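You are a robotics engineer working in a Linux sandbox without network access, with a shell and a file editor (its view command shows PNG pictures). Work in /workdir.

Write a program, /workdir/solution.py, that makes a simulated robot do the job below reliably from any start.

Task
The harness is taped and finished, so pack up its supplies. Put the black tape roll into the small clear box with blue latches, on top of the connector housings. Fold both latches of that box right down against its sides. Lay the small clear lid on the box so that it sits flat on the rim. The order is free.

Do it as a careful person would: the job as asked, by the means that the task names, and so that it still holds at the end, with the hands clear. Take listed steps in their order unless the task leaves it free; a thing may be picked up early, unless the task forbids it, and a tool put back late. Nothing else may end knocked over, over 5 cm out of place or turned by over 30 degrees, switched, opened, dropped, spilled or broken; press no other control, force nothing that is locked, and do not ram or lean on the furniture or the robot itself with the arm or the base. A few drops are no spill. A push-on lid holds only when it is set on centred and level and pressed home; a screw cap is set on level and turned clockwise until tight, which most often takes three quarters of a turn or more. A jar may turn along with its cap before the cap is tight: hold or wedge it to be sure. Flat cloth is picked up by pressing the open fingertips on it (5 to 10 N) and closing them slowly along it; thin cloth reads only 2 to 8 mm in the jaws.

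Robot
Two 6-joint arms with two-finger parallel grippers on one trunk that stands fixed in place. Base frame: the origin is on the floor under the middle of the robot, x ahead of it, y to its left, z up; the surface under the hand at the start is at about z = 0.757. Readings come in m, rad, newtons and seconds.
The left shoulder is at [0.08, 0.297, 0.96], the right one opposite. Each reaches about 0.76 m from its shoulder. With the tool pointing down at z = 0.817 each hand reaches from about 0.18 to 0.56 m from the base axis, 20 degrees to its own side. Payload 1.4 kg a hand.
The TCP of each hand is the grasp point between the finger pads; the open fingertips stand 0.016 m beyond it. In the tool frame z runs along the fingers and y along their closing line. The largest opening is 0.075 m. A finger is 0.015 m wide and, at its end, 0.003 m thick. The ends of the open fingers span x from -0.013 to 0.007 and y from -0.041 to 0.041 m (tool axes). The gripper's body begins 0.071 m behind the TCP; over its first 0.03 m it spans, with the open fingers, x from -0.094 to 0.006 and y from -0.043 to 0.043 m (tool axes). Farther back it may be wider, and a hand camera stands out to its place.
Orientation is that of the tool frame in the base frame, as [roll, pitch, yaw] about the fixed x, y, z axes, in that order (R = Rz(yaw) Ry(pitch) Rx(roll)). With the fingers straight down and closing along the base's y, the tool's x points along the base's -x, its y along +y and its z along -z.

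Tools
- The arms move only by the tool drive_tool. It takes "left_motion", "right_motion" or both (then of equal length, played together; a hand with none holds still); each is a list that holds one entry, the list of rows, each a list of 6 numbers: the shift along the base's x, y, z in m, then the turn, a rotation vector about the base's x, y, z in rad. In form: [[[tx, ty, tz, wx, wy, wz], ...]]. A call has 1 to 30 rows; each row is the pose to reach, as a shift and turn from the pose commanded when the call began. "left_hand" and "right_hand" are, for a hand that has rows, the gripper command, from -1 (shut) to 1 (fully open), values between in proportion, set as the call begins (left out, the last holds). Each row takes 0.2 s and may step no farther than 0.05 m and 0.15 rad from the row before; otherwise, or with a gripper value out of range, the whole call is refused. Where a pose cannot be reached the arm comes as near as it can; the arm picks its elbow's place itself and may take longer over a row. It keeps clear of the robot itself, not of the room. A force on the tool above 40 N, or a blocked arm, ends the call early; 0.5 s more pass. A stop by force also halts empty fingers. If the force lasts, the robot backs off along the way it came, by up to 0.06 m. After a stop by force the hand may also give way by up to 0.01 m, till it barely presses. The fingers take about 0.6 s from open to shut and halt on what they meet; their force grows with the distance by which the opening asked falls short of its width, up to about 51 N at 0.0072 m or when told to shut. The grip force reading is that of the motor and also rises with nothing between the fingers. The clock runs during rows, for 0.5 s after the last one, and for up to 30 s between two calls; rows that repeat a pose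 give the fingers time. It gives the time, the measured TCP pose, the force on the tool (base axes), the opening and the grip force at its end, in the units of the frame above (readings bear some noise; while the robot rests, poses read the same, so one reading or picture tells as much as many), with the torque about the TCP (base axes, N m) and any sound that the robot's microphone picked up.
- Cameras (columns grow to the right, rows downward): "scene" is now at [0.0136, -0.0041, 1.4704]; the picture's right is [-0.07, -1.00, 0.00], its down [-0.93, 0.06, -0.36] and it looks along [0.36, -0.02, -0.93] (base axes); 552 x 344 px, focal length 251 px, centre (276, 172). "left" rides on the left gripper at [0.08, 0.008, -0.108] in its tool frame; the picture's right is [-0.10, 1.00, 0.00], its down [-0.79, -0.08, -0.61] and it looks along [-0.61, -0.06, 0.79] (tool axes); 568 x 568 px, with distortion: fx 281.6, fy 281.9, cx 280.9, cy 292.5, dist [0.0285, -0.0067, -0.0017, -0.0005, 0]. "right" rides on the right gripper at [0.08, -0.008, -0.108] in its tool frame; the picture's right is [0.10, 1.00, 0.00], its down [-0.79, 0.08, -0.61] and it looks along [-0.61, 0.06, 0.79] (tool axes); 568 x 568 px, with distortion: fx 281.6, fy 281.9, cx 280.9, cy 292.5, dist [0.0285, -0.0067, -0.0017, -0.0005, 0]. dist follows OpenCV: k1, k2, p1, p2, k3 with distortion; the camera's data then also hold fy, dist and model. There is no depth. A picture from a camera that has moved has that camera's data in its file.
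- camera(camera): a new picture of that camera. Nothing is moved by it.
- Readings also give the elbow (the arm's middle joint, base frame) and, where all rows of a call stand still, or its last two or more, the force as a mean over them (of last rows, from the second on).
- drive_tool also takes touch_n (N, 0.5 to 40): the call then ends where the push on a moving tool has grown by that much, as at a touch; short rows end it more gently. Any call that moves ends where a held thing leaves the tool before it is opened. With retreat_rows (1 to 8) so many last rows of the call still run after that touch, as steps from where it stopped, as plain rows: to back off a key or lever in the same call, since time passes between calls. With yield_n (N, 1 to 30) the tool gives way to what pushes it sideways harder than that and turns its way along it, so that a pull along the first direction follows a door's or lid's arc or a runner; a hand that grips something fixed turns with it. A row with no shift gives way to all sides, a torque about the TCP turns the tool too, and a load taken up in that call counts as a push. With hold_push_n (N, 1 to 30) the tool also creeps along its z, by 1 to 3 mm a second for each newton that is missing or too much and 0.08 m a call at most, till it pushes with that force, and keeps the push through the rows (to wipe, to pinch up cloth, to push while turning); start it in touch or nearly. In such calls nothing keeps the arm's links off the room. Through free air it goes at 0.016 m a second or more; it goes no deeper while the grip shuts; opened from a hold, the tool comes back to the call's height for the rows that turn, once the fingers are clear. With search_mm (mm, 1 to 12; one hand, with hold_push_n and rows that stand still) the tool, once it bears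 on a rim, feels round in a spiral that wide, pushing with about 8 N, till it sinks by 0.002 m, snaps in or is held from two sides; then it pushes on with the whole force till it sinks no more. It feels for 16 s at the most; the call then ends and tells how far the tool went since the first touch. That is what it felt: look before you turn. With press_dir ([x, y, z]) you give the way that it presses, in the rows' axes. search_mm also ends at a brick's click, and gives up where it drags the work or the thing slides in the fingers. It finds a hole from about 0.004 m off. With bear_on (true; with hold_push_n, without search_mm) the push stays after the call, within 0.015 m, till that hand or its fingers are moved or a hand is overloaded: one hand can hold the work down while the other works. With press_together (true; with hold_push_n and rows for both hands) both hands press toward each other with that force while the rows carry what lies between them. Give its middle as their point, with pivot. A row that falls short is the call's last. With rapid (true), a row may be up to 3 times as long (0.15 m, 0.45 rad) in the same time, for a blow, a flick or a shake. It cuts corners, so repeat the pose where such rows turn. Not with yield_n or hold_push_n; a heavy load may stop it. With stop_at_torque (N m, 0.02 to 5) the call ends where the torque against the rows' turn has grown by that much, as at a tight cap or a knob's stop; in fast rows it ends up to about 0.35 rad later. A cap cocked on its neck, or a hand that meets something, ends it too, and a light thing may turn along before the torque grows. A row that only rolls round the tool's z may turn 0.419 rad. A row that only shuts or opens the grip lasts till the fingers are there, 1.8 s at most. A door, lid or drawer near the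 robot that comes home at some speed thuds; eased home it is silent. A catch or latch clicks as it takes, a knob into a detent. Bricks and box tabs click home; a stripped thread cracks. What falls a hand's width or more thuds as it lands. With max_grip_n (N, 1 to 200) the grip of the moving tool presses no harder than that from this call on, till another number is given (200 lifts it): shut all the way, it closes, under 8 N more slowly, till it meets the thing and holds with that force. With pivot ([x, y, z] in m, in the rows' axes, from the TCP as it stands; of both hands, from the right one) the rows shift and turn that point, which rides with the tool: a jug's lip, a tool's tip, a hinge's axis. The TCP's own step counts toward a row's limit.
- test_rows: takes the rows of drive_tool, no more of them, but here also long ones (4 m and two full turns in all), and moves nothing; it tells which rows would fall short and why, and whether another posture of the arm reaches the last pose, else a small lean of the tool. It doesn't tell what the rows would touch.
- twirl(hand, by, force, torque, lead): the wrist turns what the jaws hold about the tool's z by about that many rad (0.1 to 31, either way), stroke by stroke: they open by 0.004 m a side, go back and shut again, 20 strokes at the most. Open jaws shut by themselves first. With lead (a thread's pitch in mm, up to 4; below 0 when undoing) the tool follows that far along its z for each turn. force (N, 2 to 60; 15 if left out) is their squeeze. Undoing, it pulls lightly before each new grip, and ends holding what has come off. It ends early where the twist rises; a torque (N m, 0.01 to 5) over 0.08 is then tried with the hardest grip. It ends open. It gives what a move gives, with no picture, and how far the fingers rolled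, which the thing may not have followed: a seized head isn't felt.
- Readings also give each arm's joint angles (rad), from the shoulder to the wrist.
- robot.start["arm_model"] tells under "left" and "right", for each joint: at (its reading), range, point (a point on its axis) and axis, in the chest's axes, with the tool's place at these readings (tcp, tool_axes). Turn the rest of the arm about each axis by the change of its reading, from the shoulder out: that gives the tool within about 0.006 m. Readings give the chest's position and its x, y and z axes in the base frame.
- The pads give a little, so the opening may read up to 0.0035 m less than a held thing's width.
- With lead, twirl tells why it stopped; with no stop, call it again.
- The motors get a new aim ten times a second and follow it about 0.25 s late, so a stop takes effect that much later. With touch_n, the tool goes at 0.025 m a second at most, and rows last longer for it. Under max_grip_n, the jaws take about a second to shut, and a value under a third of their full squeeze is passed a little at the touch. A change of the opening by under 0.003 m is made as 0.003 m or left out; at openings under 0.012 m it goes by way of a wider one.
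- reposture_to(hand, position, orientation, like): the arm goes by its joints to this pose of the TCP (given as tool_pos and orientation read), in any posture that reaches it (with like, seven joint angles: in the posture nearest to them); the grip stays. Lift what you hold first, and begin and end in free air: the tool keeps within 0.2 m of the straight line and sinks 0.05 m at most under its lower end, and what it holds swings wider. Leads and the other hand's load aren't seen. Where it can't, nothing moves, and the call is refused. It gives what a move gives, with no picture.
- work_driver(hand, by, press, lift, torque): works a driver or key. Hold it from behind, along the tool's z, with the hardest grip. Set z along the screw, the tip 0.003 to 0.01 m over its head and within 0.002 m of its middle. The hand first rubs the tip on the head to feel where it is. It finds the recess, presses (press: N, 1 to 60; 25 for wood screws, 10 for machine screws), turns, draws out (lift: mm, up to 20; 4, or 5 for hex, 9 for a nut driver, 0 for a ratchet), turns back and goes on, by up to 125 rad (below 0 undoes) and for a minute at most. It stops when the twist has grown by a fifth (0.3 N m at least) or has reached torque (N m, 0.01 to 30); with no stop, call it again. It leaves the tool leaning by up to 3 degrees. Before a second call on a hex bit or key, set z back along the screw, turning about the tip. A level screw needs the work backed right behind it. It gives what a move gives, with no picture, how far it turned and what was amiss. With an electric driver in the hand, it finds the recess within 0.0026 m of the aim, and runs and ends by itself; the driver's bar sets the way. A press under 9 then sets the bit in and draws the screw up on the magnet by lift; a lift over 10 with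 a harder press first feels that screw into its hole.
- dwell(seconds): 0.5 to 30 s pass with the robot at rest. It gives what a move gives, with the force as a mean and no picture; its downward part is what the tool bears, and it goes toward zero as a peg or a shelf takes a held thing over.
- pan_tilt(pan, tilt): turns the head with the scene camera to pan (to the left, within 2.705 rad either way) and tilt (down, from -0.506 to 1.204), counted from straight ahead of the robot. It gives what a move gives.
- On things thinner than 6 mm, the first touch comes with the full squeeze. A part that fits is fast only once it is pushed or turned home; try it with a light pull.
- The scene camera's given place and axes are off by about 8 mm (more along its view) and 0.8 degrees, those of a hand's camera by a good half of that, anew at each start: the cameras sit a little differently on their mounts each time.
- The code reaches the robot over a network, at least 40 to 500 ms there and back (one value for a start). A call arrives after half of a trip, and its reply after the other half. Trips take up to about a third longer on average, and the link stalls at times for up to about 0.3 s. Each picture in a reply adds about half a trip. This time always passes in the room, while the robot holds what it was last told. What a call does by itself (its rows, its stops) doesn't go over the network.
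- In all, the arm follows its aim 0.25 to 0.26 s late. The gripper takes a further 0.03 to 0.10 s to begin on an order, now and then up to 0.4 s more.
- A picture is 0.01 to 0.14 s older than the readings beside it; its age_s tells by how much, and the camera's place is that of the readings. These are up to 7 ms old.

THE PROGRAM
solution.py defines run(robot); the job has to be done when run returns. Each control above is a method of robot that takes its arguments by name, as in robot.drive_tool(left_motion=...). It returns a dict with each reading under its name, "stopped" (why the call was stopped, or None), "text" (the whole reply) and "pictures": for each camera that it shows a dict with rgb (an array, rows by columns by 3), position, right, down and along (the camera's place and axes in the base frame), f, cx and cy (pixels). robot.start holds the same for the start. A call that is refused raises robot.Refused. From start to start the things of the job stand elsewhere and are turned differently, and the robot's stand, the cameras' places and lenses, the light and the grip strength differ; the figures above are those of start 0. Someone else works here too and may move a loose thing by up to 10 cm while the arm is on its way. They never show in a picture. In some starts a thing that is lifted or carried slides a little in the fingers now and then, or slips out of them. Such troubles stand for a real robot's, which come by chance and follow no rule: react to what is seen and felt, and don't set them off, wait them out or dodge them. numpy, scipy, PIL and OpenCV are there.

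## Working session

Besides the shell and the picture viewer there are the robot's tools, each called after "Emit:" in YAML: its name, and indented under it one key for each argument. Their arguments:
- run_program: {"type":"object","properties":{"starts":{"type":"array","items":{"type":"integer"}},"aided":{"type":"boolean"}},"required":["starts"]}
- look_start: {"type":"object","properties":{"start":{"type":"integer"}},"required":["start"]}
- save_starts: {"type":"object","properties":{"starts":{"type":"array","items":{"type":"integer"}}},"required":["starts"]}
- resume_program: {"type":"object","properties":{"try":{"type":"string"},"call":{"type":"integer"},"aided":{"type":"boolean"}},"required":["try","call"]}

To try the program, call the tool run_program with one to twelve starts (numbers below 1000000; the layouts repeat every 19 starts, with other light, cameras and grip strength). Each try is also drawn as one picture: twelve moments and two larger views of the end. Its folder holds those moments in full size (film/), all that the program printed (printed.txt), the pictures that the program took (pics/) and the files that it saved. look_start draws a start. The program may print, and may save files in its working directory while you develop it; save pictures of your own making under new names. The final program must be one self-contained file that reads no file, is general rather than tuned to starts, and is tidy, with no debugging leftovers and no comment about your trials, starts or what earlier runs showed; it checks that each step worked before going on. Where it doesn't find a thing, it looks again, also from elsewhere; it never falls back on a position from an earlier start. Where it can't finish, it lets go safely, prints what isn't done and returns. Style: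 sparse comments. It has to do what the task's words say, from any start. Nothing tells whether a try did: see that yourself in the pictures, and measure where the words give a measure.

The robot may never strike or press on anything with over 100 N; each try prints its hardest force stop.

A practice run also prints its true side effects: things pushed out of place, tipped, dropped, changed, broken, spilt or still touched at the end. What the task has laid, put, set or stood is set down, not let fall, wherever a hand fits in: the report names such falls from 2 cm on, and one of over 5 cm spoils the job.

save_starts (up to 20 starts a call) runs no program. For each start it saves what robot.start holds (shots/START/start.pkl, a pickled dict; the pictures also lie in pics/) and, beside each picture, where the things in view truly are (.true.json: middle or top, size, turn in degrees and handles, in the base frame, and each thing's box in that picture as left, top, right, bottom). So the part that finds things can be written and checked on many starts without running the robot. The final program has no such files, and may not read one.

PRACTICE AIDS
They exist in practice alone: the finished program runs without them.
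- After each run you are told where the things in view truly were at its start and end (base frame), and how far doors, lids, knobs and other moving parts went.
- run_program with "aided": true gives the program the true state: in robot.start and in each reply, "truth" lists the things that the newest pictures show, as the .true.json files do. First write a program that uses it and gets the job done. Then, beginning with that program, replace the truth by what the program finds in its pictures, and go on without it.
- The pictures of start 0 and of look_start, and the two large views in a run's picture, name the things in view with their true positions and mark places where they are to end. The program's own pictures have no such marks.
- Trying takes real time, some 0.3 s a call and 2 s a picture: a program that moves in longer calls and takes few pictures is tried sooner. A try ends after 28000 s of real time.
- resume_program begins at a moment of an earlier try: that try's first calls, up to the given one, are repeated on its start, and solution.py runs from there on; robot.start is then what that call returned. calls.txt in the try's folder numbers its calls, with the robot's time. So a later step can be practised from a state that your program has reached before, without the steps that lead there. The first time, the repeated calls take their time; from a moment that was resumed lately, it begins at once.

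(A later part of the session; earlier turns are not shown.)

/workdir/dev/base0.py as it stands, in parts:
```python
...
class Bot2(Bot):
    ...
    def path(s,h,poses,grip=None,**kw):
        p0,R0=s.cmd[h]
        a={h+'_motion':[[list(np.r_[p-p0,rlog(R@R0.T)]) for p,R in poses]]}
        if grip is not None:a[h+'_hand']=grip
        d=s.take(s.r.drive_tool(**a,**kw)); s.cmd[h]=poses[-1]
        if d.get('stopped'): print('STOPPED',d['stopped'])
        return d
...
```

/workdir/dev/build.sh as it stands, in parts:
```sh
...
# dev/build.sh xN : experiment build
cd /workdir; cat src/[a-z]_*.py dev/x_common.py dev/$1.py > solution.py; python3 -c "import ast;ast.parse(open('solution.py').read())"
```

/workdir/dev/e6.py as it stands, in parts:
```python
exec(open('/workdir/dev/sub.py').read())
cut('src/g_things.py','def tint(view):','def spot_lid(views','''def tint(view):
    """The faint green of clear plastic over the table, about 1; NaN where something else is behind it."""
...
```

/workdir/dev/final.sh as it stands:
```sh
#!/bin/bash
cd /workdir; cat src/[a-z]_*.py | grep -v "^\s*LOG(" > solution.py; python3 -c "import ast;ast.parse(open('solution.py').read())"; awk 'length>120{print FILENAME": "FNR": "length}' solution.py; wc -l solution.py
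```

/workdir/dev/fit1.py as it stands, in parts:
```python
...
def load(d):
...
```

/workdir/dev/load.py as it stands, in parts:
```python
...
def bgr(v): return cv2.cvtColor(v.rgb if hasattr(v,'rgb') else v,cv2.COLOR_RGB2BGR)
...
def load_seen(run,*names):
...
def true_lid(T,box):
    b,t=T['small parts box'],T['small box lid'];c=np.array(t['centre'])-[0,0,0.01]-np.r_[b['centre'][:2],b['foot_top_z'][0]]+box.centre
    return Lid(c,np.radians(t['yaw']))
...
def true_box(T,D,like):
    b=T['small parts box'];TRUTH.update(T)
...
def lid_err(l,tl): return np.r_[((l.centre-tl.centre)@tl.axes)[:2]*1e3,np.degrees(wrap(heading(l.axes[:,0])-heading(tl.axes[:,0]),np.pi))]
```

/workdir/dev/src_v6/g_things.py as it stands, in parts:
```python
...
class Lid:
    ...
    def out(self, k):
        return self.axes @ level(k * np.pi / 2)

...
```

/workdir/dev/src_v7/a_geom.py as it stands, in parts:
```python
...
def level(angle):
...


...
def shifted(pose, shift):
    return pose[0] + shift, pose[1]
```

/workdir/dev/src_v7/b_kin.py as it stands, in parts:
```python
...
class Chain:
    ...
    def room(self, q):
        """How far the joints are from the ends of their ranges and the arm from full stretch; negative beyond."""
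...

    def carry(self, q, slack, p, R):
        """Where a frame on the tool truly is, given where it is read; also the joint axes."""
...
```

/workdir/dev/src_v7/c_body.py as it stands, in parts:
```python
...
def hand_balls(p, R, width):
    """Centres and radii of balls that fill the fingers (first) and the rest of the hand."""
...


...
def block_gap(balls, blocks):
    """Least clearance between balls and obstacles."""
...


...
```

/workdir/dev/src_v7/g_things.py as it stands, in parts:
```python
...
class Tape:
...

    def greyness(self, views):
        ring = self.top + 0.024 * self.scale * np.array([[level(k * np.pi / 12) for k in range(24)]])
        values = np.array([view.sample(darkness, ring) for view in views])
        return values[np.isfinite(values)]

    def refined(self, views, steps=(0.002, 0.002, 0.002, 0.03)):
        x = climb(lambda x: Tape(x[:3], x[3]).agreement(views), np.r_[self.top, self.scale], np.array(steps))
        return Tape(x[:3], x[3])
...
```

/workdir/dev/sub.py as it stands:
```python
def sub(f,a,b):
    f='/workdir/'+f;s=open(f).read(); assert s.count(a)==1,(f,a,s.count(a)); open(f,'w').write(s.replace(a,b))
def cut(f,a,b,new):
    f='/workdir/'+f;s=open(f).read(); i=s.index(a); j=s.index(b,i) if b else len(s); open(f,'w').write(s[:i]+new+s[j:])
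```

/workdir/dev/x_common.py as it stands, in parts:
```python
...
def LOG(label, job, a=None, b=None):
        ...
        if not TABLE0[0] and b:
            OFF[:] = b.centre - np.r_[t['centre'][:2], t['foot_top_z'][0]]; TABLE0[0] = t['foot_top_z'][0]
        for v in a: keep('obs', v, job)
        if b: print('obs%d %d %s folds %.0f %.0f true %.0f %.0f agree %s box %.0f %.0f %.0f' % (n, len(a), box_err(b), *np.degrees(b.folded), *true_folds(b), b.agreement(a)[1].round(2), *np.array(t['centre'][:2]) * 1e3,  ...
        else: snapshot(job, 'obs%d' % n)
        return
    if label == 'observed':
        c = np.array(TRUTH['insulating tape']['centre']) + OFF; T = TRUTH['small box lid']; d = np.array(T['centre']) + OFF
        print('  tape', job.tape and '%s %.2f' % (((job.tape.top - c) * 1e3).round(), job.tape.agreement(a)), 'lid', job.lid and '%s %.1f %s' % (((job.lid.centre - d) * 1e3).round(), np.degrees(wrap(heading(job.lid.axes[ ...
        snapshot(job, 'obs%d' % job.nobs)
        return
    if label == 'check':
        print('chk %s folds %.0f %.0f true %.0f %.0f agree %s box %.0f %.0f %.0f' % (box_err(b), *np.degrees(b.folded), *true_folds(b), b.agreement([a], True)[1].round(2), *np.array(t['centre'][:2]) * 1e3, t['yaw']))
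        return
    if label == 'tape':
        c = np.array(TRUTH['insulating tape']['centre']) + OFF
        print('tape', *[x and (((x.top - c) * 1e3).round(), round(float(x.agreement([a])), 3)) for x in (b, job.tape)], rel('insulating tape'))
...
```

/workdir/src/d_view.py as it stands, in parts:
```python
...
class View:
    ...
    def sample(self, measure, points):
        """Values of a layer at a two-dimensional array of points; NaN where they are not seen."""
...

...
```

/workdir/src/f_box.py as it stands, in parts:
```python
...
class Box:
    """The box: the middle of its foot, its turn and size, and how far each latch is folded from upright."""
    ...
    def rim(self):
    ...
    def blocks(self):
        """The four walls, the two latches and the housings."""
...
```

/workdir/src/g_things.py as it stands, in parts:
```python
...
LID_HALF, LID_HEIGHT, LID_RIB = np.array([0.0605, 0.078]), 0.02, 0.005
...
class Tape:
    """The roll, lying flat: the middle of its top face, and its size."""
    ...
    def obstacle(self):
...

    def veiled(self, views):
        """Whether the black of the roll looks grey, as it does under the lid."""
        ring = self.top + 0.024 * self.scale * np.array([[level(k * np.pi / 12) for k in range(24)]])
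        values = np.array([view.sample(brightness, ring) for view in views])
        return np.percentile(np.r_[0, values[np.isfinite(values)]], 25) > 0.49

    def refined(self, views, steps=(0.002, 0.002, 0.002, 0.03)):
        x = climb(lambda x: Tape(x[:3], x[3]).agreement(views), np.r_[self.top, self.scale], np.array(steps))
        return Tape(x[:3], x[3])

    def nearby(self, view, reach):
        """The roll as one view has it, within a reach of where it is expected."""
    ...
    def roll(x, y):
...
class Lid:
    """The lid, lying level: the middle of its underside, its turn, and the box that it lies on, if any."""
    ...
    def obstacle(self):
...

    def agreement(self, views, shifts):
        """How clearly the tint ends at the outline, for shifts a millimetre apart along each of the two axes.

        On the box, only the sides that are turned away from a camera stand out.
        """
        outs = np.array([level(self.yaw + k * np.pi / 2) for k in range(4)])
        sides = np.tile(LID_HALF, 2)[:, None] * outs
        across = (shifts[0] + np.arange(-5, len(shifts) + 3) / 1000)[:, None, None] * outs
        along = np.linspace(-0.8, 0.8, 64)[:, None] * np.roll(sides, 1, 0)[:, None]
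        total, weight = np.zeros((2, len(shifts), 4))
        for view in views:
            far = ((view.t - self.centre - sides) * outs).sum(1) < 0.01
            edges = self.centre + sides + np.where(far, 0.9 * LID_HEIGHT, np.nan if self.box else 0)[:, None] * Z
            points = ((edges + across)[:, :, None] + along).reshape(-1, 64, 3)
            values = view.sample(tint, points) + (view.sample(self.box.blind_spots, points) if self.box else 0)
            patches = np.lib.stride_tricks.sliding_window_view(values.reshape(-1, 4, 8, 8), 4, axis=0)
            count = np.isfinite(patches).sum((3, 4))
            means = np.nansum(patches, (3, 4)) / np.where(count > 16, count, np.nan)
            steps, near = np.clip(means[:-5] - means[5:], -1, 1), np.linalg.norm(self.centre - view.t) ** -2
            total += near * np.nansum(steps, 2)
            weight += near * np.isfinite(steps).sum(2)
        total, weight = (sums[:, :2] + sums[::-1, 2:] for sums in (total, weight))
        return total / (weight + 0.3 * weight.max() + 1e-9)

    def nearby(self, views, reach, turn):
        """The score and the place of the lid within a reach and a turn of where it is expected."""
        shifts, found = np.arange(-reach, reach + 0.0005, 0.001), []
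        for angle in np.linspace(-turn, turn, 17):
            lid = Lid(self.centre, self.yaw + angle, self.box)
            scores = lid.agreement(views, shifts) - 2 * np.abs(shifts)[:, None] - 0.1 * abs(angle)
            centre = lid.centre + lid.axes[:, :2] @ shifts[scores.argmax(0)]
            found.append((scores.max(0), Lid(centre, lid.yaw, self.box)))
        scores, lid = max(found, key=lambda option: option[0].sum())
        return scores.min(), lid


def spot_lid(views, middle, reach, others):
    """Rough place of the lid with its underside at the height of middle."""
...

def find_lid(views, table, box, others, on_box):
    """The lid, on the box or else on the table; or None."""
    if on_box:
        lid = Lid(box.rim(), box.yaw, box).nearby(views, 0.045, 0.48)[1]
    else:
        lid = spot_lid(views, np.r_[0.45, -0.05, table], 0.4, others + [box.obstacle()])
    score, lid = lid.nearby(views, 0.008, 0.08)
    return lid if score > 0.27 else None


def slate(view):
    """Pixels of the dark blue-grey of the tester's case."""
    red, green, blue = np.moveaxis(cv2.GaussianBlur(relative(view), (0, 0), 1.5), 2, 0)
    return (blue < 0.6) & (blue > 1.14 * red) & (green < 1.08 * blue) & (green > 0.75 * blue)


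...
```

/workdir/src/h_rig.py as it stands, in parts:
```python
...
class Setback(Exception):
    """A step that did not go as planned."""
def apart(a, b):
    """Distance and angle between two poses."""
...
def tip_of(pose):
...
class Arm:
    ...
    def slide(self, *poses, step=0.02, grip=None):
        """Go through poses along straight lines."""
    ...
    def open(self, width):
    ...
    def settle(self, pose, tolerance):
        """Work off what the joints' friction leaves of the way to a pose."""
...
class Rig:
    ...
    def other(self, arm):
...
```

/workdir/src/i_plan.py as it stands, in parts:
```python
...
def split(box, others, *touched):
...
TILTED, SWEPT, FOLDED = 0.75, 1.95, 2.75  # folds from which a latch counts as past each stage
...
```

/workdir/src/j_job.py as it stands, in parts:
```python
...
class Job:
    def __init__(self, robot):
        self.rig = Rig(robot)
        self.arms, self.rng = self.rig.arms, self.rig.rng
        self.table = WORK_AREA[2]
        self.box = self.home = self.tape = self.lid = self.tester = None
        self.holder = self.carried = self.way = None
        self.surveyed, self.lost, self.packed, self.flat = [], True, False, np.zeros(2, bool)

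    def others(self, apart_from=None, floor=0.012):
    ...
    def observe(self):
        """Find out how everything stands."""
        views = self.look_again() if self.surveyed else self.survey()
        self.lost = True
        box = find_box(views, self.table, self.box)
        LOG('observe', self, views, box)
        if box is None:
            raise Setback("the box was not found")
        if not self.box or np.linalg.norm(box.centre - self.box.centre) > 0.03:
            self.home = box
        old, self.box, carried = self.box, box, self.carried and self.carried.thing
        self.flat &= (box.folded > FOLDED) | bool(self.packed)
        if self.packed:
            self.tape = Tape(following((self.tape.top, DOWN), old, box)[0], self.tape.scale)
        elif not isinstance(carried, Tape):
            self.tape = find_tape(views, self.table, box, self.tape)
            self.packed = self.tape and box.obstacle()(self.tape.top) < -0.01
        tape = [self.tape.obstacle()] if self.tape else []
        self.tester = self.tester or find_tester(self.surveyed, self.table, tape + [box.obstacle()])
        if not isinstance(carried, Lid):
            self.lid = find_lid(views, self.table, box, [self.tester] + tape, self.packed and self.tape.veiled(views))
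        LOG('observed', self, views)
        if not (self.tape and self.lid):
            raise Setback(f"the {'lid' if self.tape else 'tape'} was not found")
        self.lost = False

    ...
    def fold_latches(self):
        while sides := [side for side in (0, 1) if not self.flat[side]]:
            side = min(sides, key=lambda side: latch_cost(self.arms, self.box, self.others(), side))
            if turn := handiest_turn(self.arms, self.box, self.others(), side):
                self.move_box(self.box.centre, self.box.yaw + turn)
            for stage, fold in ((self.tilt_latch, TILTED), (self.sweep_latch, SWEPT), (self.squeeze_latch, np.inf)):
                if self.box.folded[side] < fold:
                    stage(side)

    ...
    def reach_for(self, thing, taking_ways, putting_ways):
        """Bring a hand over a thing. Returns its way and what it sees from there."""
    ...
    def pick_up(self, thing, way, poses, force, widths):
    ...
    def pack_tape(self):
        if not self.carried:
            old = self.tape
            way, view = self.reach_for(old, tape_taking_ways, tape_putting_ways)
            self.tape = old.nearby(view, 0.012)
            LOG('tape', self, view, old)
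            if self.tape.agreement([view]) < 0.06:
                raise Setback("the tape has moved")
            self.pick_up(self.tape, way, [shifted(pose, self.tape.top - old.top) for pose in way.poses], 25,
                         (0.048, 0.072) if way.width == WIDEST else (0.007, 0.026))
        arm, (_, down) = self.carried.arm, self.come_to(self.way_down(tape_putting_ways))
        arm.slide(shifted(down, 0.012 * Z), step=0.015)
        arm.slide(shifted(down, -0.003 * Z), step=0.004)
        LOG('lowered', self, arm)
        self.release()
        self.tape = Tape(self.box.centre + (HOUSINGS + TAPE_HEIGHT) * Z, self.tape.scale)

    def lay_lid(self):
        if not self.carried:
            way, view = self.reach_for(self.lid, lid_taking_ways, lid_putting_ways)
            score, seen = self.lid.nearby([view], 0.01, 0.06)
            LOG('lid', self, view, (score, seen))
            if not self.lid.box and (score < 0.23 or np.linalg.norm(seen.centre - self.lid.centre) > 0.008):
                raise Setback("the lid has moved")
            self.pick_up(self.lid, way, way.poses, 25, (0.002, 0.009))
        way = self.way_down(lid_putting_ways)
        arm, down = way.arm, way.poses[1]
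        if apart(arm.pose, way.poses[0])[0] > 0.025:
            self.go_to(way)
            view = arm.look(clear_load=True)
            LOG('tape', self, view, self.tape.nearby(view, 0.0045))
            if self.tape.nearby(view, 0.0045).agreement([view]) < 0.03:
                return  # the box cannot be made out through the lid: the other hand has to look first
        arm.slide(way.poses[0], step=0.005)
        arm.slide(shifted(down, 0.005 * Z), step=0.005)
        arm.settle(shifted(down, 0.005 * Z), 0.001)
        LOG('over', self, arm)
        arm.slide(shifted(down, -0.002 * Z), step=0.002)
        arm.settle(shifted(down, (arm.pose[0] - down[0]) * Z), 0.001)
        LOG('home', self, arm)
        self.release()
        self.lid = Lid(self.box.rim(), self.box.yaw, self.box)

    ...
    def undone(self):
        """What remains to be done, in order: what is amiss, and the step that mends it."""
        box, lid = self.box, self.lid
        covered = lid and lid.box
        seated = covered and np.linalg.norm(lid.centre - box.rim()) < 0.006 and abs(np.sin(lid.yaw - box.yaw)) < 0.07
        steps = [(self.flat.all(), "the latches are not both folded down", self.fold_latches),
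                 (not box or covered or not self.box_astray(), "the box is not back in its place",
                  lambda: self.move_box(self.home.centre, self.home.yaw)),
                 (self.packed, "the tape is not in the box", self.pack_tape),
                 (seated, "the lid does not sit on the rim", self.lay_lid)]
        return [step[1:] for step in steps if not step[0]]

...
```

View /workdir/dev/a.png

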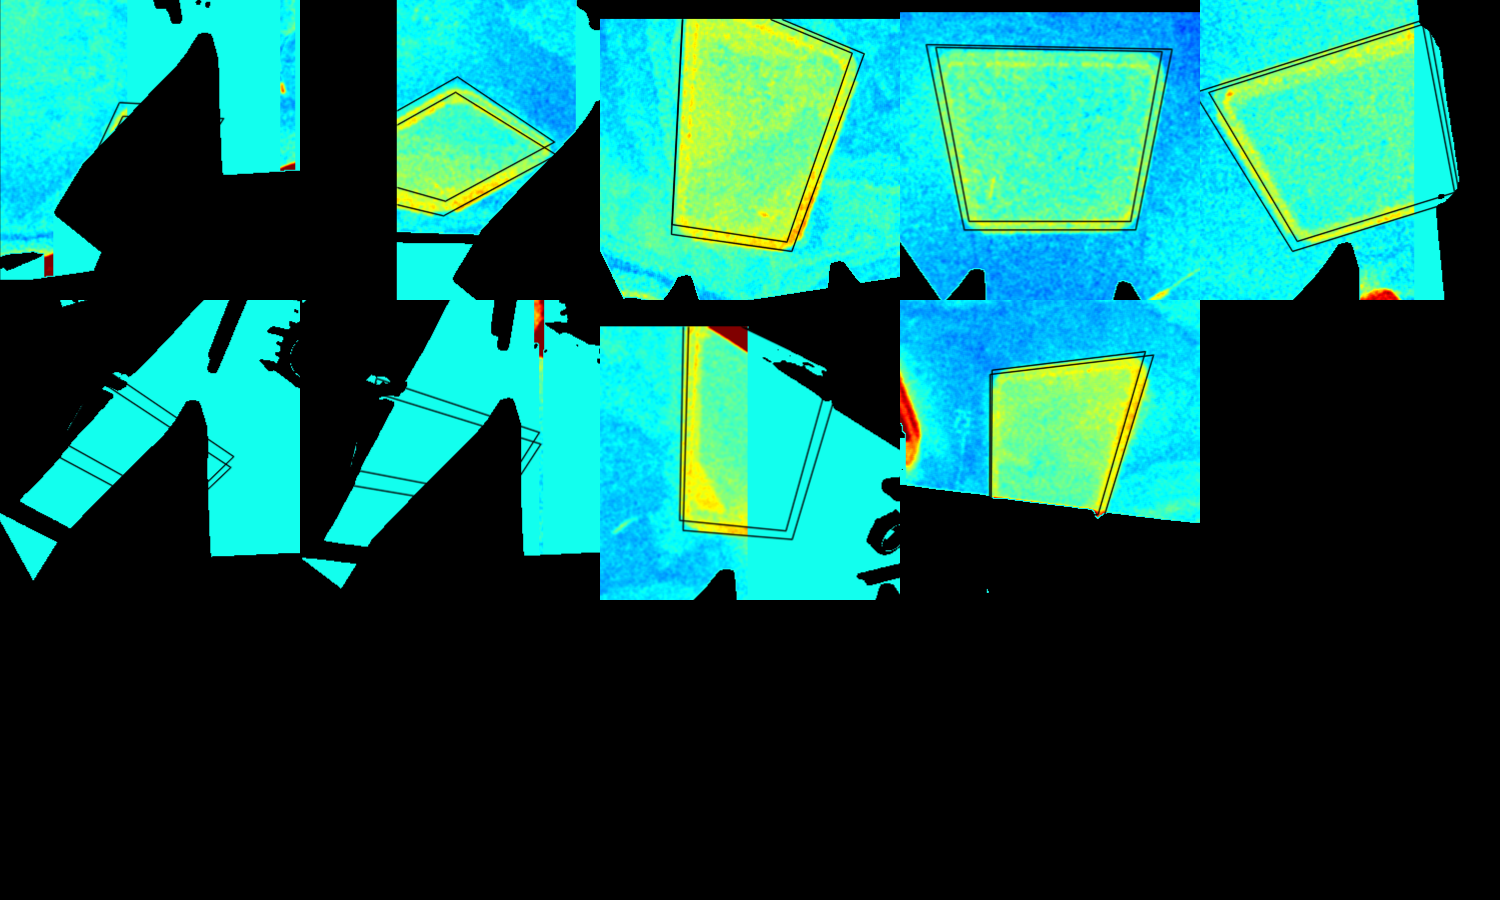

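```bash
cd /workdir && export OMP_NUM_THREADS=1 OPENBLAS_NUM_THREADS=1 && cat > /tmp/e.py <<'EOF'
import sys; sys.path.insert(0,'/workdir/dev')
from sub import *
g='src/g_things.py'
cut(g,'    def agreement(self, views, shifts):','    def nearby(self, views, reach, turn)','''    def steps(self, views, shifts, gap, width):
        """Sums and weights of the fall in tint across the outline, by shift, side and piece of the side.

        Shifts are a millimetre apart. On the box, only the sides that are turned away from a camera stand out.
        """
        outs = np.array([level(self.yaw + k * np.pi / 2) for k in range(4)])
        sides = np.tile(LID_HALF, 2)[:, None] * outs
        across = shifts[0] + (np.arange(len(shifts) + 2 * width + gap - 1) - width - (gap + 1) / 2) / 1000
        along = np.linspace(-0.8, 0.8, 64)[:, None] * np.roll(sides, 1, 0)[:, None]
        total, weight = np.zeros((2, len(shifts), 4, 8))
        for view in views:
            far = ((view.t - self.centre - sides) * outs).sum(1) < 0.01
            edges = self.centre + sides + np.where(far, 0.9 * LID_HEIGHT, np.nan if self.box else 0)[:, None] * Z
            points = ((edges + across[:, None, None] * outs)[:, :, None] + along).reshape(-1, 64, 3)
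            values = view.sample(tint, points) + (view.sample(self.box.blind_spots, points) if self.box else 0)
            patches = np.lib.stride_tricks.sliding_window_view(values.reshape(-1, 4, 8, 8), width, axis=0)
            count = np.isfinite(patches).sum((3, 4))
            means = np.nansum(patches, (3, 4)) / np.where(count > 4 * width, count, np.nan)
            falls = np.clip(means[:len(shifts)] - means[-len(shifts):], -1, 1)
            near = np.linalg.norm(self.centre - view.t) ** -2
            total += near * np.nan_to_num(falls)
            weight += near * np.isfinite(falls)
        return total, weight

    def agreement(self, views, shifts):
        """How sharply the tint ends at the outline, for shifts along each of the two axes."""
        total, weight = ((sums[:, :2] + sums[::-1, 2:]).sum(2) for sums in self.steps(views, shifts, 1, 4))
        return total / (weight + 0.3 * weight.max() + 1e-9)

    def contrast(self, views, gap=11, width=10):
        """How clearly the lid stands out at the faintest of the sides that are seen."""
        (total,), (weight,) = self.steps(views, [0], gap, width)
        return np.where(weight > 0, total / (weight + 1e-9), np.nan)

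''')
EOF
python3 /tmp/e.py; cat > dev/t63.py <<'EOF'
exec(open('/workdir/dev/load.py').read())
R=[];part=int(sys.argv[1])
P=[(5,8),(11,10),(17,10)]
def C(l,V): return np.array([l.contrast(V,*p) for p in P])
for run in sorted(glob.glob('/workdir/runs/038_*')+glob.glob('/workdir/runs/04[238]_*')+glob.glob('/workdir/runs/050_*'))[part::2]:
  run=run.split('/')[-1]
  for n in range(0,10):
    A=load_seen(run,'obs%d'%n)
    for label,v,T,O,D in A:
        if label=='lid' and not O['lid'].on_box:
            tl=true_lid(T,true_box(T,D,O['box']));tl.centre[2]=D['job']['table']
            s,l=tl.nearby([v],0.01,0.06);R.append(('s',run,n,s,lid_err(l,tl),C(l,[v])))
            for a in range(8):
                for r in (0.025,0.06):
                    s,l=Lid(tl.centre+r*level(tl.yaw+a*np.pi/4),tl.yaw).nearby([v],0.01,0.06);R.append(('sf',run,n,s,(a,r),C(l,[v])))
    A=[a for a in A if a[0]=='obs']
    if not A: continue
    V=[a[1] for a in A];T=A[-1][2];D=A[0][4]
    if T['small box lid']['centre'][2]-D['table0']>0.02 or not D['job']['tape']: continue
    box=Box(**D['job']['box'][1]);tape=Tape(**D['job']['tape'][1]);tl=true_lid(T,true_box(T,D,box))
    others=[box.obstacle(),tape.obstacle()]
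    s,l=spot_lid(V,np.r_[0.45,-0.05,D['job']['table']],0.4,others).nearby(V,0.008,0.08);R.append(('m',run,n,s,lid_err(l,tl),C(l,V)))
    f,l=spot_lid(V,np.r_[0.45,-0.05,D['job']['table']],0.4,others+[lambda p:tl.obstacle()(p)-0.02]).nearby(V,0.008,0.08);R.append(('mf',run,n,f,lid_err(l,tl),C(l,V)))
pickle.dump(R,open('/tmp/r%d.pkl'%part,'wb'))
EOF
(python3 dev/t63.py 0 & python3 dev/t63.py 1; wait); cat > dev/t64.py <<'EOF'
import pickle,numpy as np,warnings;warnings.simplefilter('ignore');np.set_printoptions(precision=0,suppress=True,linewidth=170)
R=sum((pickle.load(open('/tmp/r%d.pkl'%p,'rb')) for p in (0,1)),[])
def side(c):
    m=np.nanmedian(c,1)[np.isfinite(c).sum(1)>=2]; return m.min() if len(m)>1 else 0
def pct(c): return np.nanpercentile(np.r_[0,c.ravel()],25)
for f in side,pct:
  for p in range(3):
    print(f.__name__,p,*[(k,np.percentile([f(r[5][p]) for r in R if r[0]==k],[0,5,50] if len(k)==1 else [50,90,97,100])*100) for k in ('m','mf','s','sf')])
print([(k,sum(r[0]==k for r in R)) for k in ('m','s')])
for r in R:
    if len(r[0])==1 and (side(r[5][1])<0.3 or np.abs(r[4]).max()>5): print(r[:3],round(r[3],2),r[4],np.nanmedian(r[5][1],1)*100,np.isfinite(r[5][1]).sum(1))
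EOF
python3 dev/t64.py
```

```text
side 0 ('m', array([23., 43., 81.])) ('mf', array([-3.,  6., 16., 46.])) ('s', array([ 9., 19., 52.])) ('sf', array([-2.,  7., 17., 53.]))
side 1 ('m', array([23., 43., 76.])) ('mf', array([-5., 10., 22., 58.])) ('s', array([16., 25., 61.])) ('sf', array([-6., 11., 32., 77.]))
side 2 ('m', array([23., 39., 68.])) ('mf', array([-8., 11., 21., 57.])) ('s', array([-77.,  13.,  63.])) ('sf', array([-7., 16., 51., 94.]))
pct 0 ('m', array([30., 47., 84.])) ('mf', array([-1.,  9., 24., 39.])) ('s', array([11., 20., 60.])) ('sf', array([-1.,  8., 18., 57.]))
pct 1 ('m', array([25., 46., 79.])) ('mf', array([-3., 13., 29., 47.])) ('s', array([17., 35., 70.])) ('sf', array([-3., 15., 35., 74.]))
pct 2 ('m', array([24., 44., 71.])) ('mf', array([-4., 12., 27., 75.])) ('s', array([20., 37., 66.])) ('sf', array([-5., 26., 58., 93.]))
[('m', 118), ('s', 31)]
('s', '038_start6', 6) 0.59 [-1.  1.  1.] [100.  18. 100. 100.] [7 3 8 8]
('s', '050_start197', 5) 0.13 [ 6. -5. -0.] [32. 75. 31. 16.] [6 5 8 6]
('s', '050_start197', 6) 0.19 [-5. -5. -0.] [63. 40. 62. 59.] [6 8 6 5]
('s', '038_start7', 5) 0.44 [ 1. -9.  1.] [91. 33. 67. 67.] [8 6 6 5]
('s', '048_start32', 4) 0.52 [1. 9. 0.] [100.  88. 100.  60.] [8 5 6 4]
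('m', '050_start191', 4) 0.34 [ 0.  2. -2.] [65. nan 23. 79.] [8 0 8 8]
```

```bash
cd /workdir && cat >> dev/t64.py <<'EOF'
print()
for r in R:
    if len(r[0])==2 and pct(r[5][0])>0.15: print(r[:3],round(r[3],2),r[4],round(pct(r[5][0]),2),np.nanmedian(r[5][0],1)*100,np.isfinite(r[5][0]).sum(1))
print(sorted((round(pct(r[5][0])*100),round(side(r[5][0])*100),round(r[3]*100)) for r in R if r[0]=='s')[:10])
print(sorted((round(pct(r[5][0])*100),round(side(r[5][0])*100),round(r[3]*100)) for r in R if r[0]=='m')[:14])
EOF
python3 dev/t64.py | tail -n +14
```

```text
('sf', '038_start4', 5) 0.11 (2, 0.025) 0.27 [35. nan 94. 26.] [6 0 8 6]
('mf', '042_start12', 1) 0.11 [253. 162.  13.] 0.39 [ 76.  61. 100.  46.] [8 2 8 5]
('sf', '042_start12', 6) 0.05 (3, 0.025) 0.28 [nan 65. 35. nan] [0 8 7 0]
('sf', '042_start12', 6) 0.12 (4, 0.025) 0.24 [ nan 100.  40.  nan] [0 8 6 0]
('sf', '042_start12', 6) 0.13 (5, 0.025) 0.3 [nan 68. 24. nan] [0 8 5 0]
('sf', '042_start12', 6) 0.25 (7, 0.025) 0.31 [nan 68. 35. nan] [0 6 5 0]
('sf', '042_start12', 7) 0.08 (6, 0.025) 0.22 [100.  22. 100.  nan] [5 7 7 0]
('sf', '042_start12', 7) 0.06 (6, 0.06) 0.16 [100.  17. 100.  nan] [2 8 6 0]
('sf', '042_start12', 7) 0.08 (7, 0.025) 0.47 [64. 53. 91. nan] [4 7 6 0]
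('mf', '042_start8', 5) 0.17 [381. 192. -76.] 0.3 [ -5.  43. 100.  50.] [5 1 8 8]
('sf', '042_start8', 6) 0.09 (6, 0.025) 0.27 [78. 27. 58. nan] [4 7 8 0]
('sf', '042_start8', 7) 0.12 (5, 0.025) 0.16 [33. 10. 88. nan] [6 7 8 0]
('sf', '043_start15', 3) 0.07 (6, 0.025) 0.17 [58.  6. 96. nan] [8 6 4 0]
('sf', '050_start197', 6) 0.06 (5, 0.025) 0.2 [54. 19. 57. 57.] [7 8 6 6]
('mf', '038_start5', 1) 0.16 [-326.  -90.  -84.] 0.31 [ 14.  nan  49. 100.] [8 0 8 8]
('sf', '038_start5', 3) 0.06 (2, 0.025) 0.21 [100.  nan  66.  18.] [5 0 8 6]
('sf', '038_start7', 4) 0.37 (6, 0.025) 0.57 [ 63.  81. 100.  36.] [8 8 3 2]
('sf', '038_start7', 5) 0.09 (5, 0.025) 0.16 [-16.  41.  97.  60.] [5 7 6 6]
('sf', '042_start3', 6) 0.14 (7, 0.025) 0.15 [65. 30. 12. nan] [5 8 8 0]
('sf', '042_start9', 3) 0.03 (6, 0.025) 0.45 [100.   1.  97.  nan] [8 4 6 0]
('sf', '043_start1', 9) 0.08 (2, 0.025) 0.15 [90. nan 21.  2.] [7 0 6 4]
('sf', '043_start14', 5) 0.08 (6, 0.025) 0.15 [100.  12. 100.  nan] [8 6 4 0]
('sf', '043_start16', 3) 0.06 (2, 0.025) 0.31 [ 97.  nan 100.   5.] [8 0 5 4]
('mf', '043_start18', 2) 0.26 [ 358. -277.   23.] 0.31 [15. 42. 61. 81.] [8 4 8 7]
('mf', '043_start18', 3) 0.12 [ 372. -291.   28.] 0.19 [19. nan 77. 39.] [8 0 8 6]
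('sf', '043_start18', 4) 0.07 (2, 0.025) 0.26 [ 37.  17. 100.  21.] [6 1 8 4]
('sf', '048_start32', 4) 0.03 (1, 0.025) 0.18 [99. 74.  8. 37.] [8 6 7 7]
('sf', '048_start32', 4) 0.09 (6, 0.025) 0.16 [100.  16.  95.  nan] [8 7 4 0]
('sf', '048_start32', 4) 0.04 (7, 0.025) 0.22 [99. 27. 26. nan] [8 6 4 0]
('mf', '048_start32', 4) 0.13 [-110. -270.  -41.] 0.17 [-93.  40. 100.  47.] [4 8 8 5]
('sf', '050_start191', 8) 0.06 (2, 0.025) 0.16 [41. nan 20. 13.] [7 0 6 4]
[(11, 9, 13), (17, 18, 4), (22, 20, 16), (33, 32, 19), (35, 35, 44), (42, 28, 39), (51, 37, 34), (53, 48, 40), (53, 51, 43), (54, 25, 40)]
[(30, 25, 34), (39, 37, 28), (43, 23, 37), (43, 43, 26), (44, 40, 30), (46, 47, 23), (47, 39, 30), (47, 40, 27), (48, 46, 33), (48, 47, 26), (49, 47, 23), (52, 49, 39), (54, 51, 21), (55, 44, 37)]
```

```bash
cd /workdir && export OMP_NUM_THREADS=1 OPENBLAS_NUM_THREADS=1 && cat > dev/t65.py <<'EOF'
exec(open('/workdir/dev/load.py').read())
part=int(sys.argv[1])
for run in sorted(glob.glob('/workdir/runs/04[2-8]_*')+glob.glob('/workdir/runs/05[0-9]_*'))[part::2]:
  run=run.split('/')[-1];o={'t':[],'b':[],'c':[]}
  for n in range(0,14):
    A=[a for a in load_seen(run,'obs%d'%n) if a[0]=='obs']
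    if not A: continue
    V=[a[1] for a in A];T=A[-1][2];D=A[0][4]
    if not D['job']['tape']: continue
    tape=Tape(**D['job']['tape'][1])
    ring = tape.top + 0.024 * tape.scale * np.array([[level(k * np.pi / 12) for k in range(24)]])
    values = np.array([view.sample(brightness, ring) for view in V])
    k='c' if T['small box lid']['centre'][2]-D['table0']>0.05 else 'b' if D['job']['packed'] else 't'
    o[k].append(round(100*np.percentile(np.r_[0, values[np.isfinite(values)]], 25)))
  if o['t']: print(run[:3],run[9:],*o.values(),end=' | ')
EOF
(python3 dev/t65.py 0 & python3 dev/t65.py 1; wait)
```

```text
042 10 [32, 30] [28] [65, 63, 64, 64] | 042 12 [20, 18, 20, 19, 20] [24, 28] [58, 59, 59, 59] | 042 8 [31, 27, 27, 29, 28] [32, 33] [50, 42, 74, 74, 50, 66, 76] | 043 0 [29, 29, 30] [31] [75, 74, 74, 75] | 043 13 [28] [] [] | 043 15 [40, 35] [33] [77, 76, 76, 76] | 043 17 [27, 24] [31] [76, 77, 78, 78] | 043 8 [31, 27, 28] [34] [75, 76, 76, 76] | 048 35 [24, 24, 23] [26] [60] | 050 197 [28, 26, 30, 26] [30, 31, 29, 34, 32] [] | 042 11 [42, 31, 32] [36] [85, 84, 84, 86] | 042 3 [27, 24, 23, 24, 27] [29, 32] [83, 83, 82, 84] | 042 9 [31, 24] [28] [67, 67, 67, 68] | 043 1 [30, 23, 24, 27, 26, 35, 19] [32] [69, 68, 68, 68] | 043 14 [52, 42, 38] [38, 40, 37] [90, 88, 88, 87, 88] | 043 16 [35, 31] [36] [78, 74, 76, 74] | 043 18 [30, 28, 28] [29] [72, 71, 72, 72] | 048 32 [24, 23, 22] [28, 27] [60] | 050 191 [30, 32, 30, 27, 28, 26] [29, 34, 31] [] | 
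```

```bash
cd /workdir && export OMP_NUM_THREADS=1 OPENBLAS_NUM_THREADS=1 && grep -n "SNAP" runs/050_start191/log.txt | tail -5; cat > dev/t66.py <<'EOF'
exec(open('/workdir/dev/load.py').read())
run,n=sys.argv[1],int(sys.argv[2]);ims=[]
for label,v,T,O,D in load_seen(run,'obs%d'%n):
    if label=='obs': continue
    p,R=v.chain.carry(v.q,v.slack,*v.tool_pose)[:2]
    print(label,v.q*100,'room %.2f'%v.chain.room(v.q),'tip',tip_of((p,R))*1e3,'z',R[:,2]*100,'y',R[:,1]*100, 'gaps',[round(1e3*block_gap(hand_balls(p,R,v.width),[b])) for b in O['box'].blocks()])
    ims.append(cv2.resize(bgr(v),(400,400)))
print(v.chain.low*100,v.chain.high*100)
cv2.imwrite('/workdir/dev/a.png',np.hstack(ims[-4:]))
EOF
python3 dev/t66.py 050_start191 6; sed -n '372,396p' runs/050_start191/calls.txt | cut -c1-200
```

```text
40:SNAPSHOT obs4 after 320 calls
45:SNAPSHOT obs5 after 358 calls
52:SNAPSHOT obs6 after 403 calls
56:SNAPSHOT obs7 after 433 calls
61:SNAPSHOT obs8 after 463 calls
tape [ 51.7 115.9  90.1  12.7 155.2  -8.7] room 0.44 tip [648.6 -29.5 797.8] z [ 63.5 -41.8 -65. ] y [55.3 83.3  0.4] gaps [119, 26, 26, 167, 139, 53, 48]
grasped [ 51.3 123.2  87.1   5.9 154.8  -8.7] room 0.40 tip [656.  -32.7 772.6] z [ 64.5 -42.8 -63.3] y [55.5 83.2  0.2] gaps [124, 32, 32, 166, 147, 54, 39]
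check [ 23.   21.1 230.4 -36.7 152.5  -9.8] room 0.75 tip [490.5 192.  859.8] z [ 74.3 -25.7 -61.8] y [32.6 94.5 -0.1] gaps [67, 54, 60, 58, 68, 68, 78]
lowered [ 23.4  40.3 238.2 -62.1 154.6  -8.7] room 0.67 tip [486.1 196.8 798.2] z [ 74.1 -23.6 -62.9] y [30.4 95.3  0.1] gaps [18, 30, 42, 30, 27, 50, 17]
[-258.3 -153.6    3.5 -153.6    3.5 -205.9] [301.9 205.9 305.4 153.6 310.7 205.9]
372 828.4 s drive_tool
373 829.7 s drive_tool
374 831.4 s drive_tool
375 831.7 s camera
376 833.6 s drive_tool
377 835.1 s drive_tool
378 836.6 s drive_tool
379 839.1 s drive_tool
380 843.6 s drive_tool
381 848.1 s drive_tool
382 848.5 s camera
383 851.4 s drive_tool
384 851.8 s camera
385 855.9 s drive_tool
386 859.0 s drive_tool
387 859.4 s camera
388 861.7 s drive_tool
389 862.1 s camera
390 866.2 s drive_tool
391 868.9 s drive_tool
392 875.3 s drive_tool
393 875.7 s camera
394 878.5 s drive_tool
395 878.8 s camera
396 882.5 s drive_tool
```

View /workdir/dev/a.png

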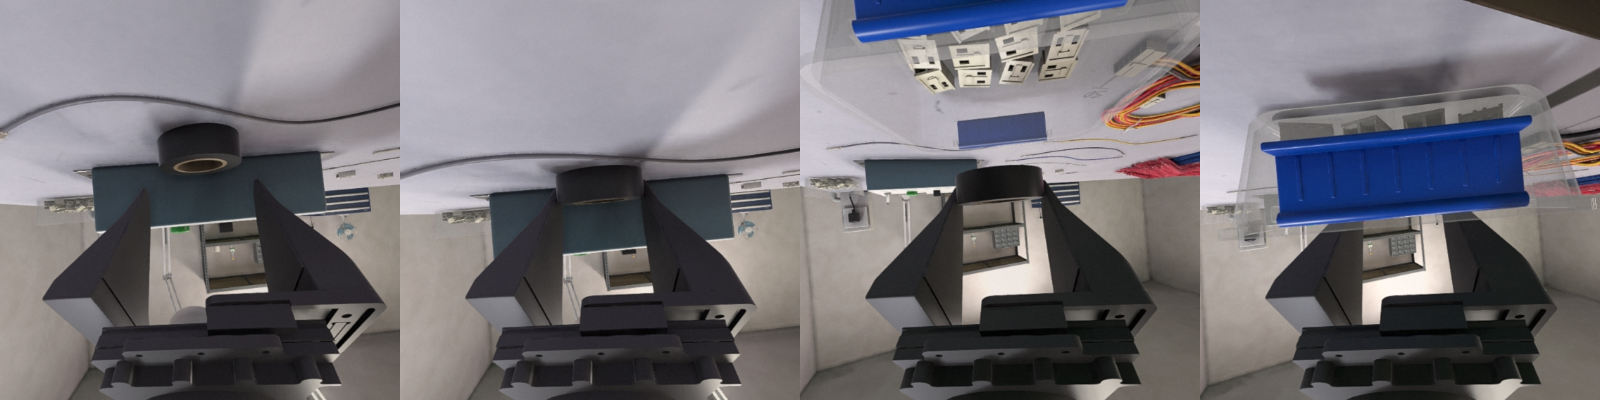

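```bash
cd /workdir && export OMP_NUM_THREADS=1 OPENBLAS_NUM_THREADS=1 && sed -i "s/    if label=='obs': continue/    if label=='obs' or len(sys.argv)>3 and label not in sys.argv[3:]: continue/" dev/t66.py && python3 dev/t66.py 050_start191 4 bite flat; grep -h -B1 "^bite" runs/04[38]_*/log.txt | grep -v "^--" | sed 's/chk err.*true/true/; s/agree.*//; s/| box.*tilt/tilt/' | paste - - | cut -c1-120
```

```text
bite [ 14.7  75.  145.2 108.9 165.5 135.3] room 0.45 tip [418.9 217.3 802.6] z [-23.    7.2 -97.1] y [-91.8  31.4  24.1] gaps [5, 64, 74, 31, -3, 61, 24]
flat [ 11.7  47.1 193.7  57.6 160.  131.8] room 0.74 tip [412.1 219.4 794.2] z [  6.6  -2.  -99.8] y [-94.4  32.4  -6.9] gaps [-2, 64, 100, 30, -6, 92, 19]
bite [ 25.1  63.7 162.7  45.9 166.3 110.8] room 0.95 tip [512.4 161.9 806.4] z [ 32.2  -3.  -94.6] y [-74.5  60.8 -27.3] gaps [79, 63, 2, 44, 87, -6, 25]
flat [ 30.5  96.5 102.8 104.9 180.6 115. ] room 0.49 tip [512.7 160.3 797.9] z [  6.4  18.1 -98.1] y [-77.6  62.7   6.5] gaps [103, 62, -4, 44, 111, -6, 20]
[-258.3 -153.6    3.5 -153.6    3.5 -205.9] [301.9 205.9 305.4 153.6 310.7 205.9]
true 149 0 	bite     l tip 5 -20 folds [166.   0.] w 19.8 F [ 3. -1.  3.] tilt 0
true 180 156 	bite     l tip 3 -13 folds [180. 167.] w 18.3 F [-1.  1.  0.] tilt 2
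true 150 0 	bite     l tip -2 -12 folds [170.   0.] w 17.1 F [-2. -0.  1.] tilt 4
true 180 134 	bite     l tip 5 -18 folds [180. 169.] w 18.2 F [ 0. -0.  3.] tilt 1
true 160 0 	bite     l tip 2 -16 folds [169.   0.] w 18.6 F [-4.  2.  4.] tilt 3
true 0 150 	bite     l tip 0 -6 folds [  0. 168.] w 17.3 F [ 5. -2.  1.] tilt 4
true 161 180 	bite     l tip 4 -15 folds [161. 180.] w 18.5 F [ 4. -2. -0.] tilt 0
true 0 166 	bite     l tip 1 -13 folds [  0. 171.] w 18.2 F [ 1. -1.  5.] tilt 2
true 161 180 	bite     l tip 3 -13 folds [162. 180.] w 17.8 F [ 1. -0. -1.] tilt 1
true 145 0 	bite     l tip 1 -14 folds [167.   0.] w 18.2 F [ 1. -1.  1.] tilt 3
true 180 140 	bite     l tip 2 -17 folds [180. 166.] w 18.2 F [ 2. -0.  2.] tilt 2
true 138 0 	bite     l tip 4 -11 folds [166.   0.] w 18.0 F [ 4. -2.  2.] tilt 4
true 180 149 	bite     l tip -0 -10 folds [180. 171.] w 16.8 F [ 4. -2.  1.] tilt 4
true 0 151 	bite     r tip 1 -12 folds [  0. 166.] w 17.7 F [-1.  0.  4.] tilt 2
true 136 180 	bite     l tip -0 -3 folds [171. 180.] w 16.3 F [-3.  3.  1.] tilt 7
true 146 0 	bite     r tip 1 -11 folds [166.   0.] w 17.6 F [ 1. -0.  2.] tilt 2
true 180 125 	bite     r tip 3 -16 folds [180. 163.] w 18.0 F [2. 2. 4.] tilt 0
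true 127 0 	bite     l tip 3 -13 folds [164.   0.] w 17.2 F [ 5. -2.  1.] tilt 1
true 180 150 	bite     l tip 2 -14 folds [180. 166.] w 18.2 F [ 2. -0.  0.] tilt 2
true 160 0 	bite     l tip 3 -18 folds [167.   0.] w 18.8 F [ 1. -0.  5.] tilt 2
true 180 154 	bite     l tip 4 -16 folds [180. 168.] w 17.9 F [ 2. -0.  4.] tilt 1
```

View /workdir/dev/a.png

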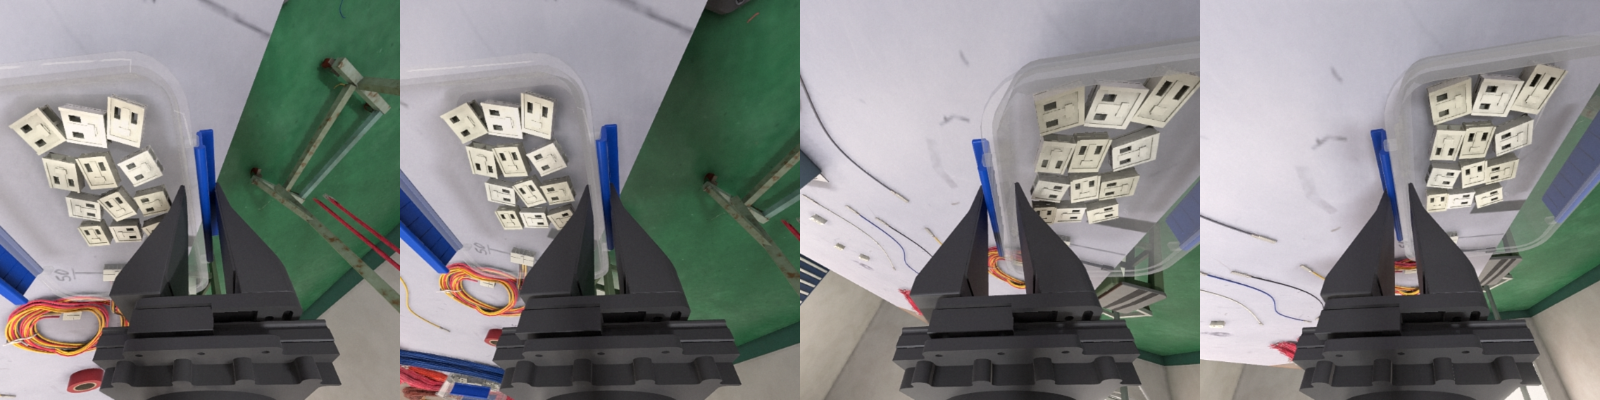

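```bash
cd /workdir && export OMP_NUM_THREADS=1 OPENBLAS_NUM_THREADS=1 && cat > /tmp/e.py <<'EOF'
import sys; sys.path.insert(0,'/workdir/dev')
from sub import *
g='src/g_things.py'
cut(g,'    def contrast(self, views, gap','    def nearby(self, views, reach, turn)','''    def contrast(self, views):
        """How clearly the lid stands out at the faintest of the sides that are seen."""
        (total,), (weight,) = self.steps(views, [0], 5, 8)
        sides = [np.median(t[w > 0] / w[w > 0]) for t, w in zip(total, weight) if np.count_nonzero(w) > 1]
        return min(sides) if len(sides) > 1 else 0.0

    def matches(self, other):
        return np.linalg.norm(self.centre - other.centre) < 0.006 and abs(np.sin(self.yaw - other.yaw)) < 0.07

''')
cut(g,'    def veiled','    def refined','''    def greyness(self, views):
        """How light the black of the roll looks. Under the lid it is about twice as light."""
        ring = self.top + 0.024 * self.scale * np.array([[level(k * np.pi / 12) for k in range(24)]])
        values = np.array([view.sample(brightness, ring) for view in views])
        return np.percentile(np.r_[0.3, values[np.isfinite(values)]], 25)

''')
cut(g,'def find_lid(','def slate','''def seated(box):
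    return Lid(box.rim(), box.yaw, box)


def find_lid(views, table, box, others, on_box):
    """The lid, on the box or else on the table; or None."""
    if on_box:
        lid = seated(box).nearby(views, 0.045, 0.48)[1]
    else:
        lid = spot_lid(views, np.r_[0.45, -0.05, table], 0.4, others + [box.obstacle()])
    score, lid = lid.nearby(views, 0.008, 0.08)
    return lid if score > 0.14 and (on_box or score + lid.contrast(views) > 0.42) else None


''')
j='src/j_job.py'
sub(j,'''            self.packed = self.tape and box.obstacle()(self.tape.top) < -0.01
''','''            self.packed = self.tape and box.obstacle()(self.tape.top) < -0.01
            self.tape_greyness = self.tape and self.tape.greyness(views)
''')
cut(j,'            self.lid = find_lid(',"        LOG('observed'",'''            before, covered = self.lid, self.packed and self.tape.greyness(views) > 1.55 * self.tape_greyness
            self.lid = find_lid(views, self.table, box, [self.tester] + tape, covered)
            self.lid_contrast = self.lid and self.lid.contrast(views)
            self.seen_twice = self.lid and before and self.lid.matches(before)
''')
sub(j,'''        self.holder = self.carried = self.way = None
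''','''        self.holder = self.carried = self.way = None
        self.tape_greyness = self.lid_contrast = self.seen_twice = None
''')
cut(j,'    def lay_lid(self):','            self.pick_up(self.lid','''    def lay_lid(self):
        if not self.carried:
            if self.lid.box and not self.seen_twice:
                return  # a lid that is on the box is only shifted after a second look
            way, view = self.reach_for(self.lid, lid_taking_ways, lid_putting_ways)
            seen = self.lid.nearby([view], 0.01, 0.06)[1]
            LOG('lid', self, view, (seen.contrast([view]), seen))
            if not self.lid.box and seen.contrast([view]) < 0.25 * self.lid_contrast:
                raise Setback("the lid is not where it was seen")
''')
sub(j,'self.lid = Lid(self.box.rim(), self.box.yaw, self.box)','self.lid = seated(self.box)')
cut(j,'        box, lid = self.box, self.lid\n','        steps = [(self.flat','''        box, covered = self.box, self.lid and self.lid.box
''')
sub(j,'(seated, "the lid does','(covered and self.lid.matches(seated(box)), "the lid does')
sub(j,'''        arm.slide(shifted(down, -0.003 * Z), step=0.004)
''','''        arm.slide(shifted(down, -0.002 * Z), step=0.004)
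        arm.settle(down, 0.003)
''')
sub(j,'''            for stage, fold in ((self.tilt_latch, TILTED), (self.sweep_latch, SWEPT), (self.squeeze_latch, np.inf)):
''','''            stages = self.tilt_latch, self.sweep_latch, self.sweep_latch, self.squeeze_latch
            for stage, fold in zip(stages, (TILTED, SWEPT + 0.3, SWEPT + 0.3, np.inf)):
''')
x='dev/x_common.py'
sub(x,"round(job.lid.nearby(a, 0.002, 0.01)[0], 2))","'%.2f %.2f' % (job.lid.nearby(a, 0.002, 0.01)[0], job.lid.contrast(a)))")
EOF
python3 /tmp/e.py; bash dev/final.sh; python3 dev/unused.py; bash dev/build.sh x12
```

```text
1955 solution.py
unused def run
unused attrs set()
undefined set()
```

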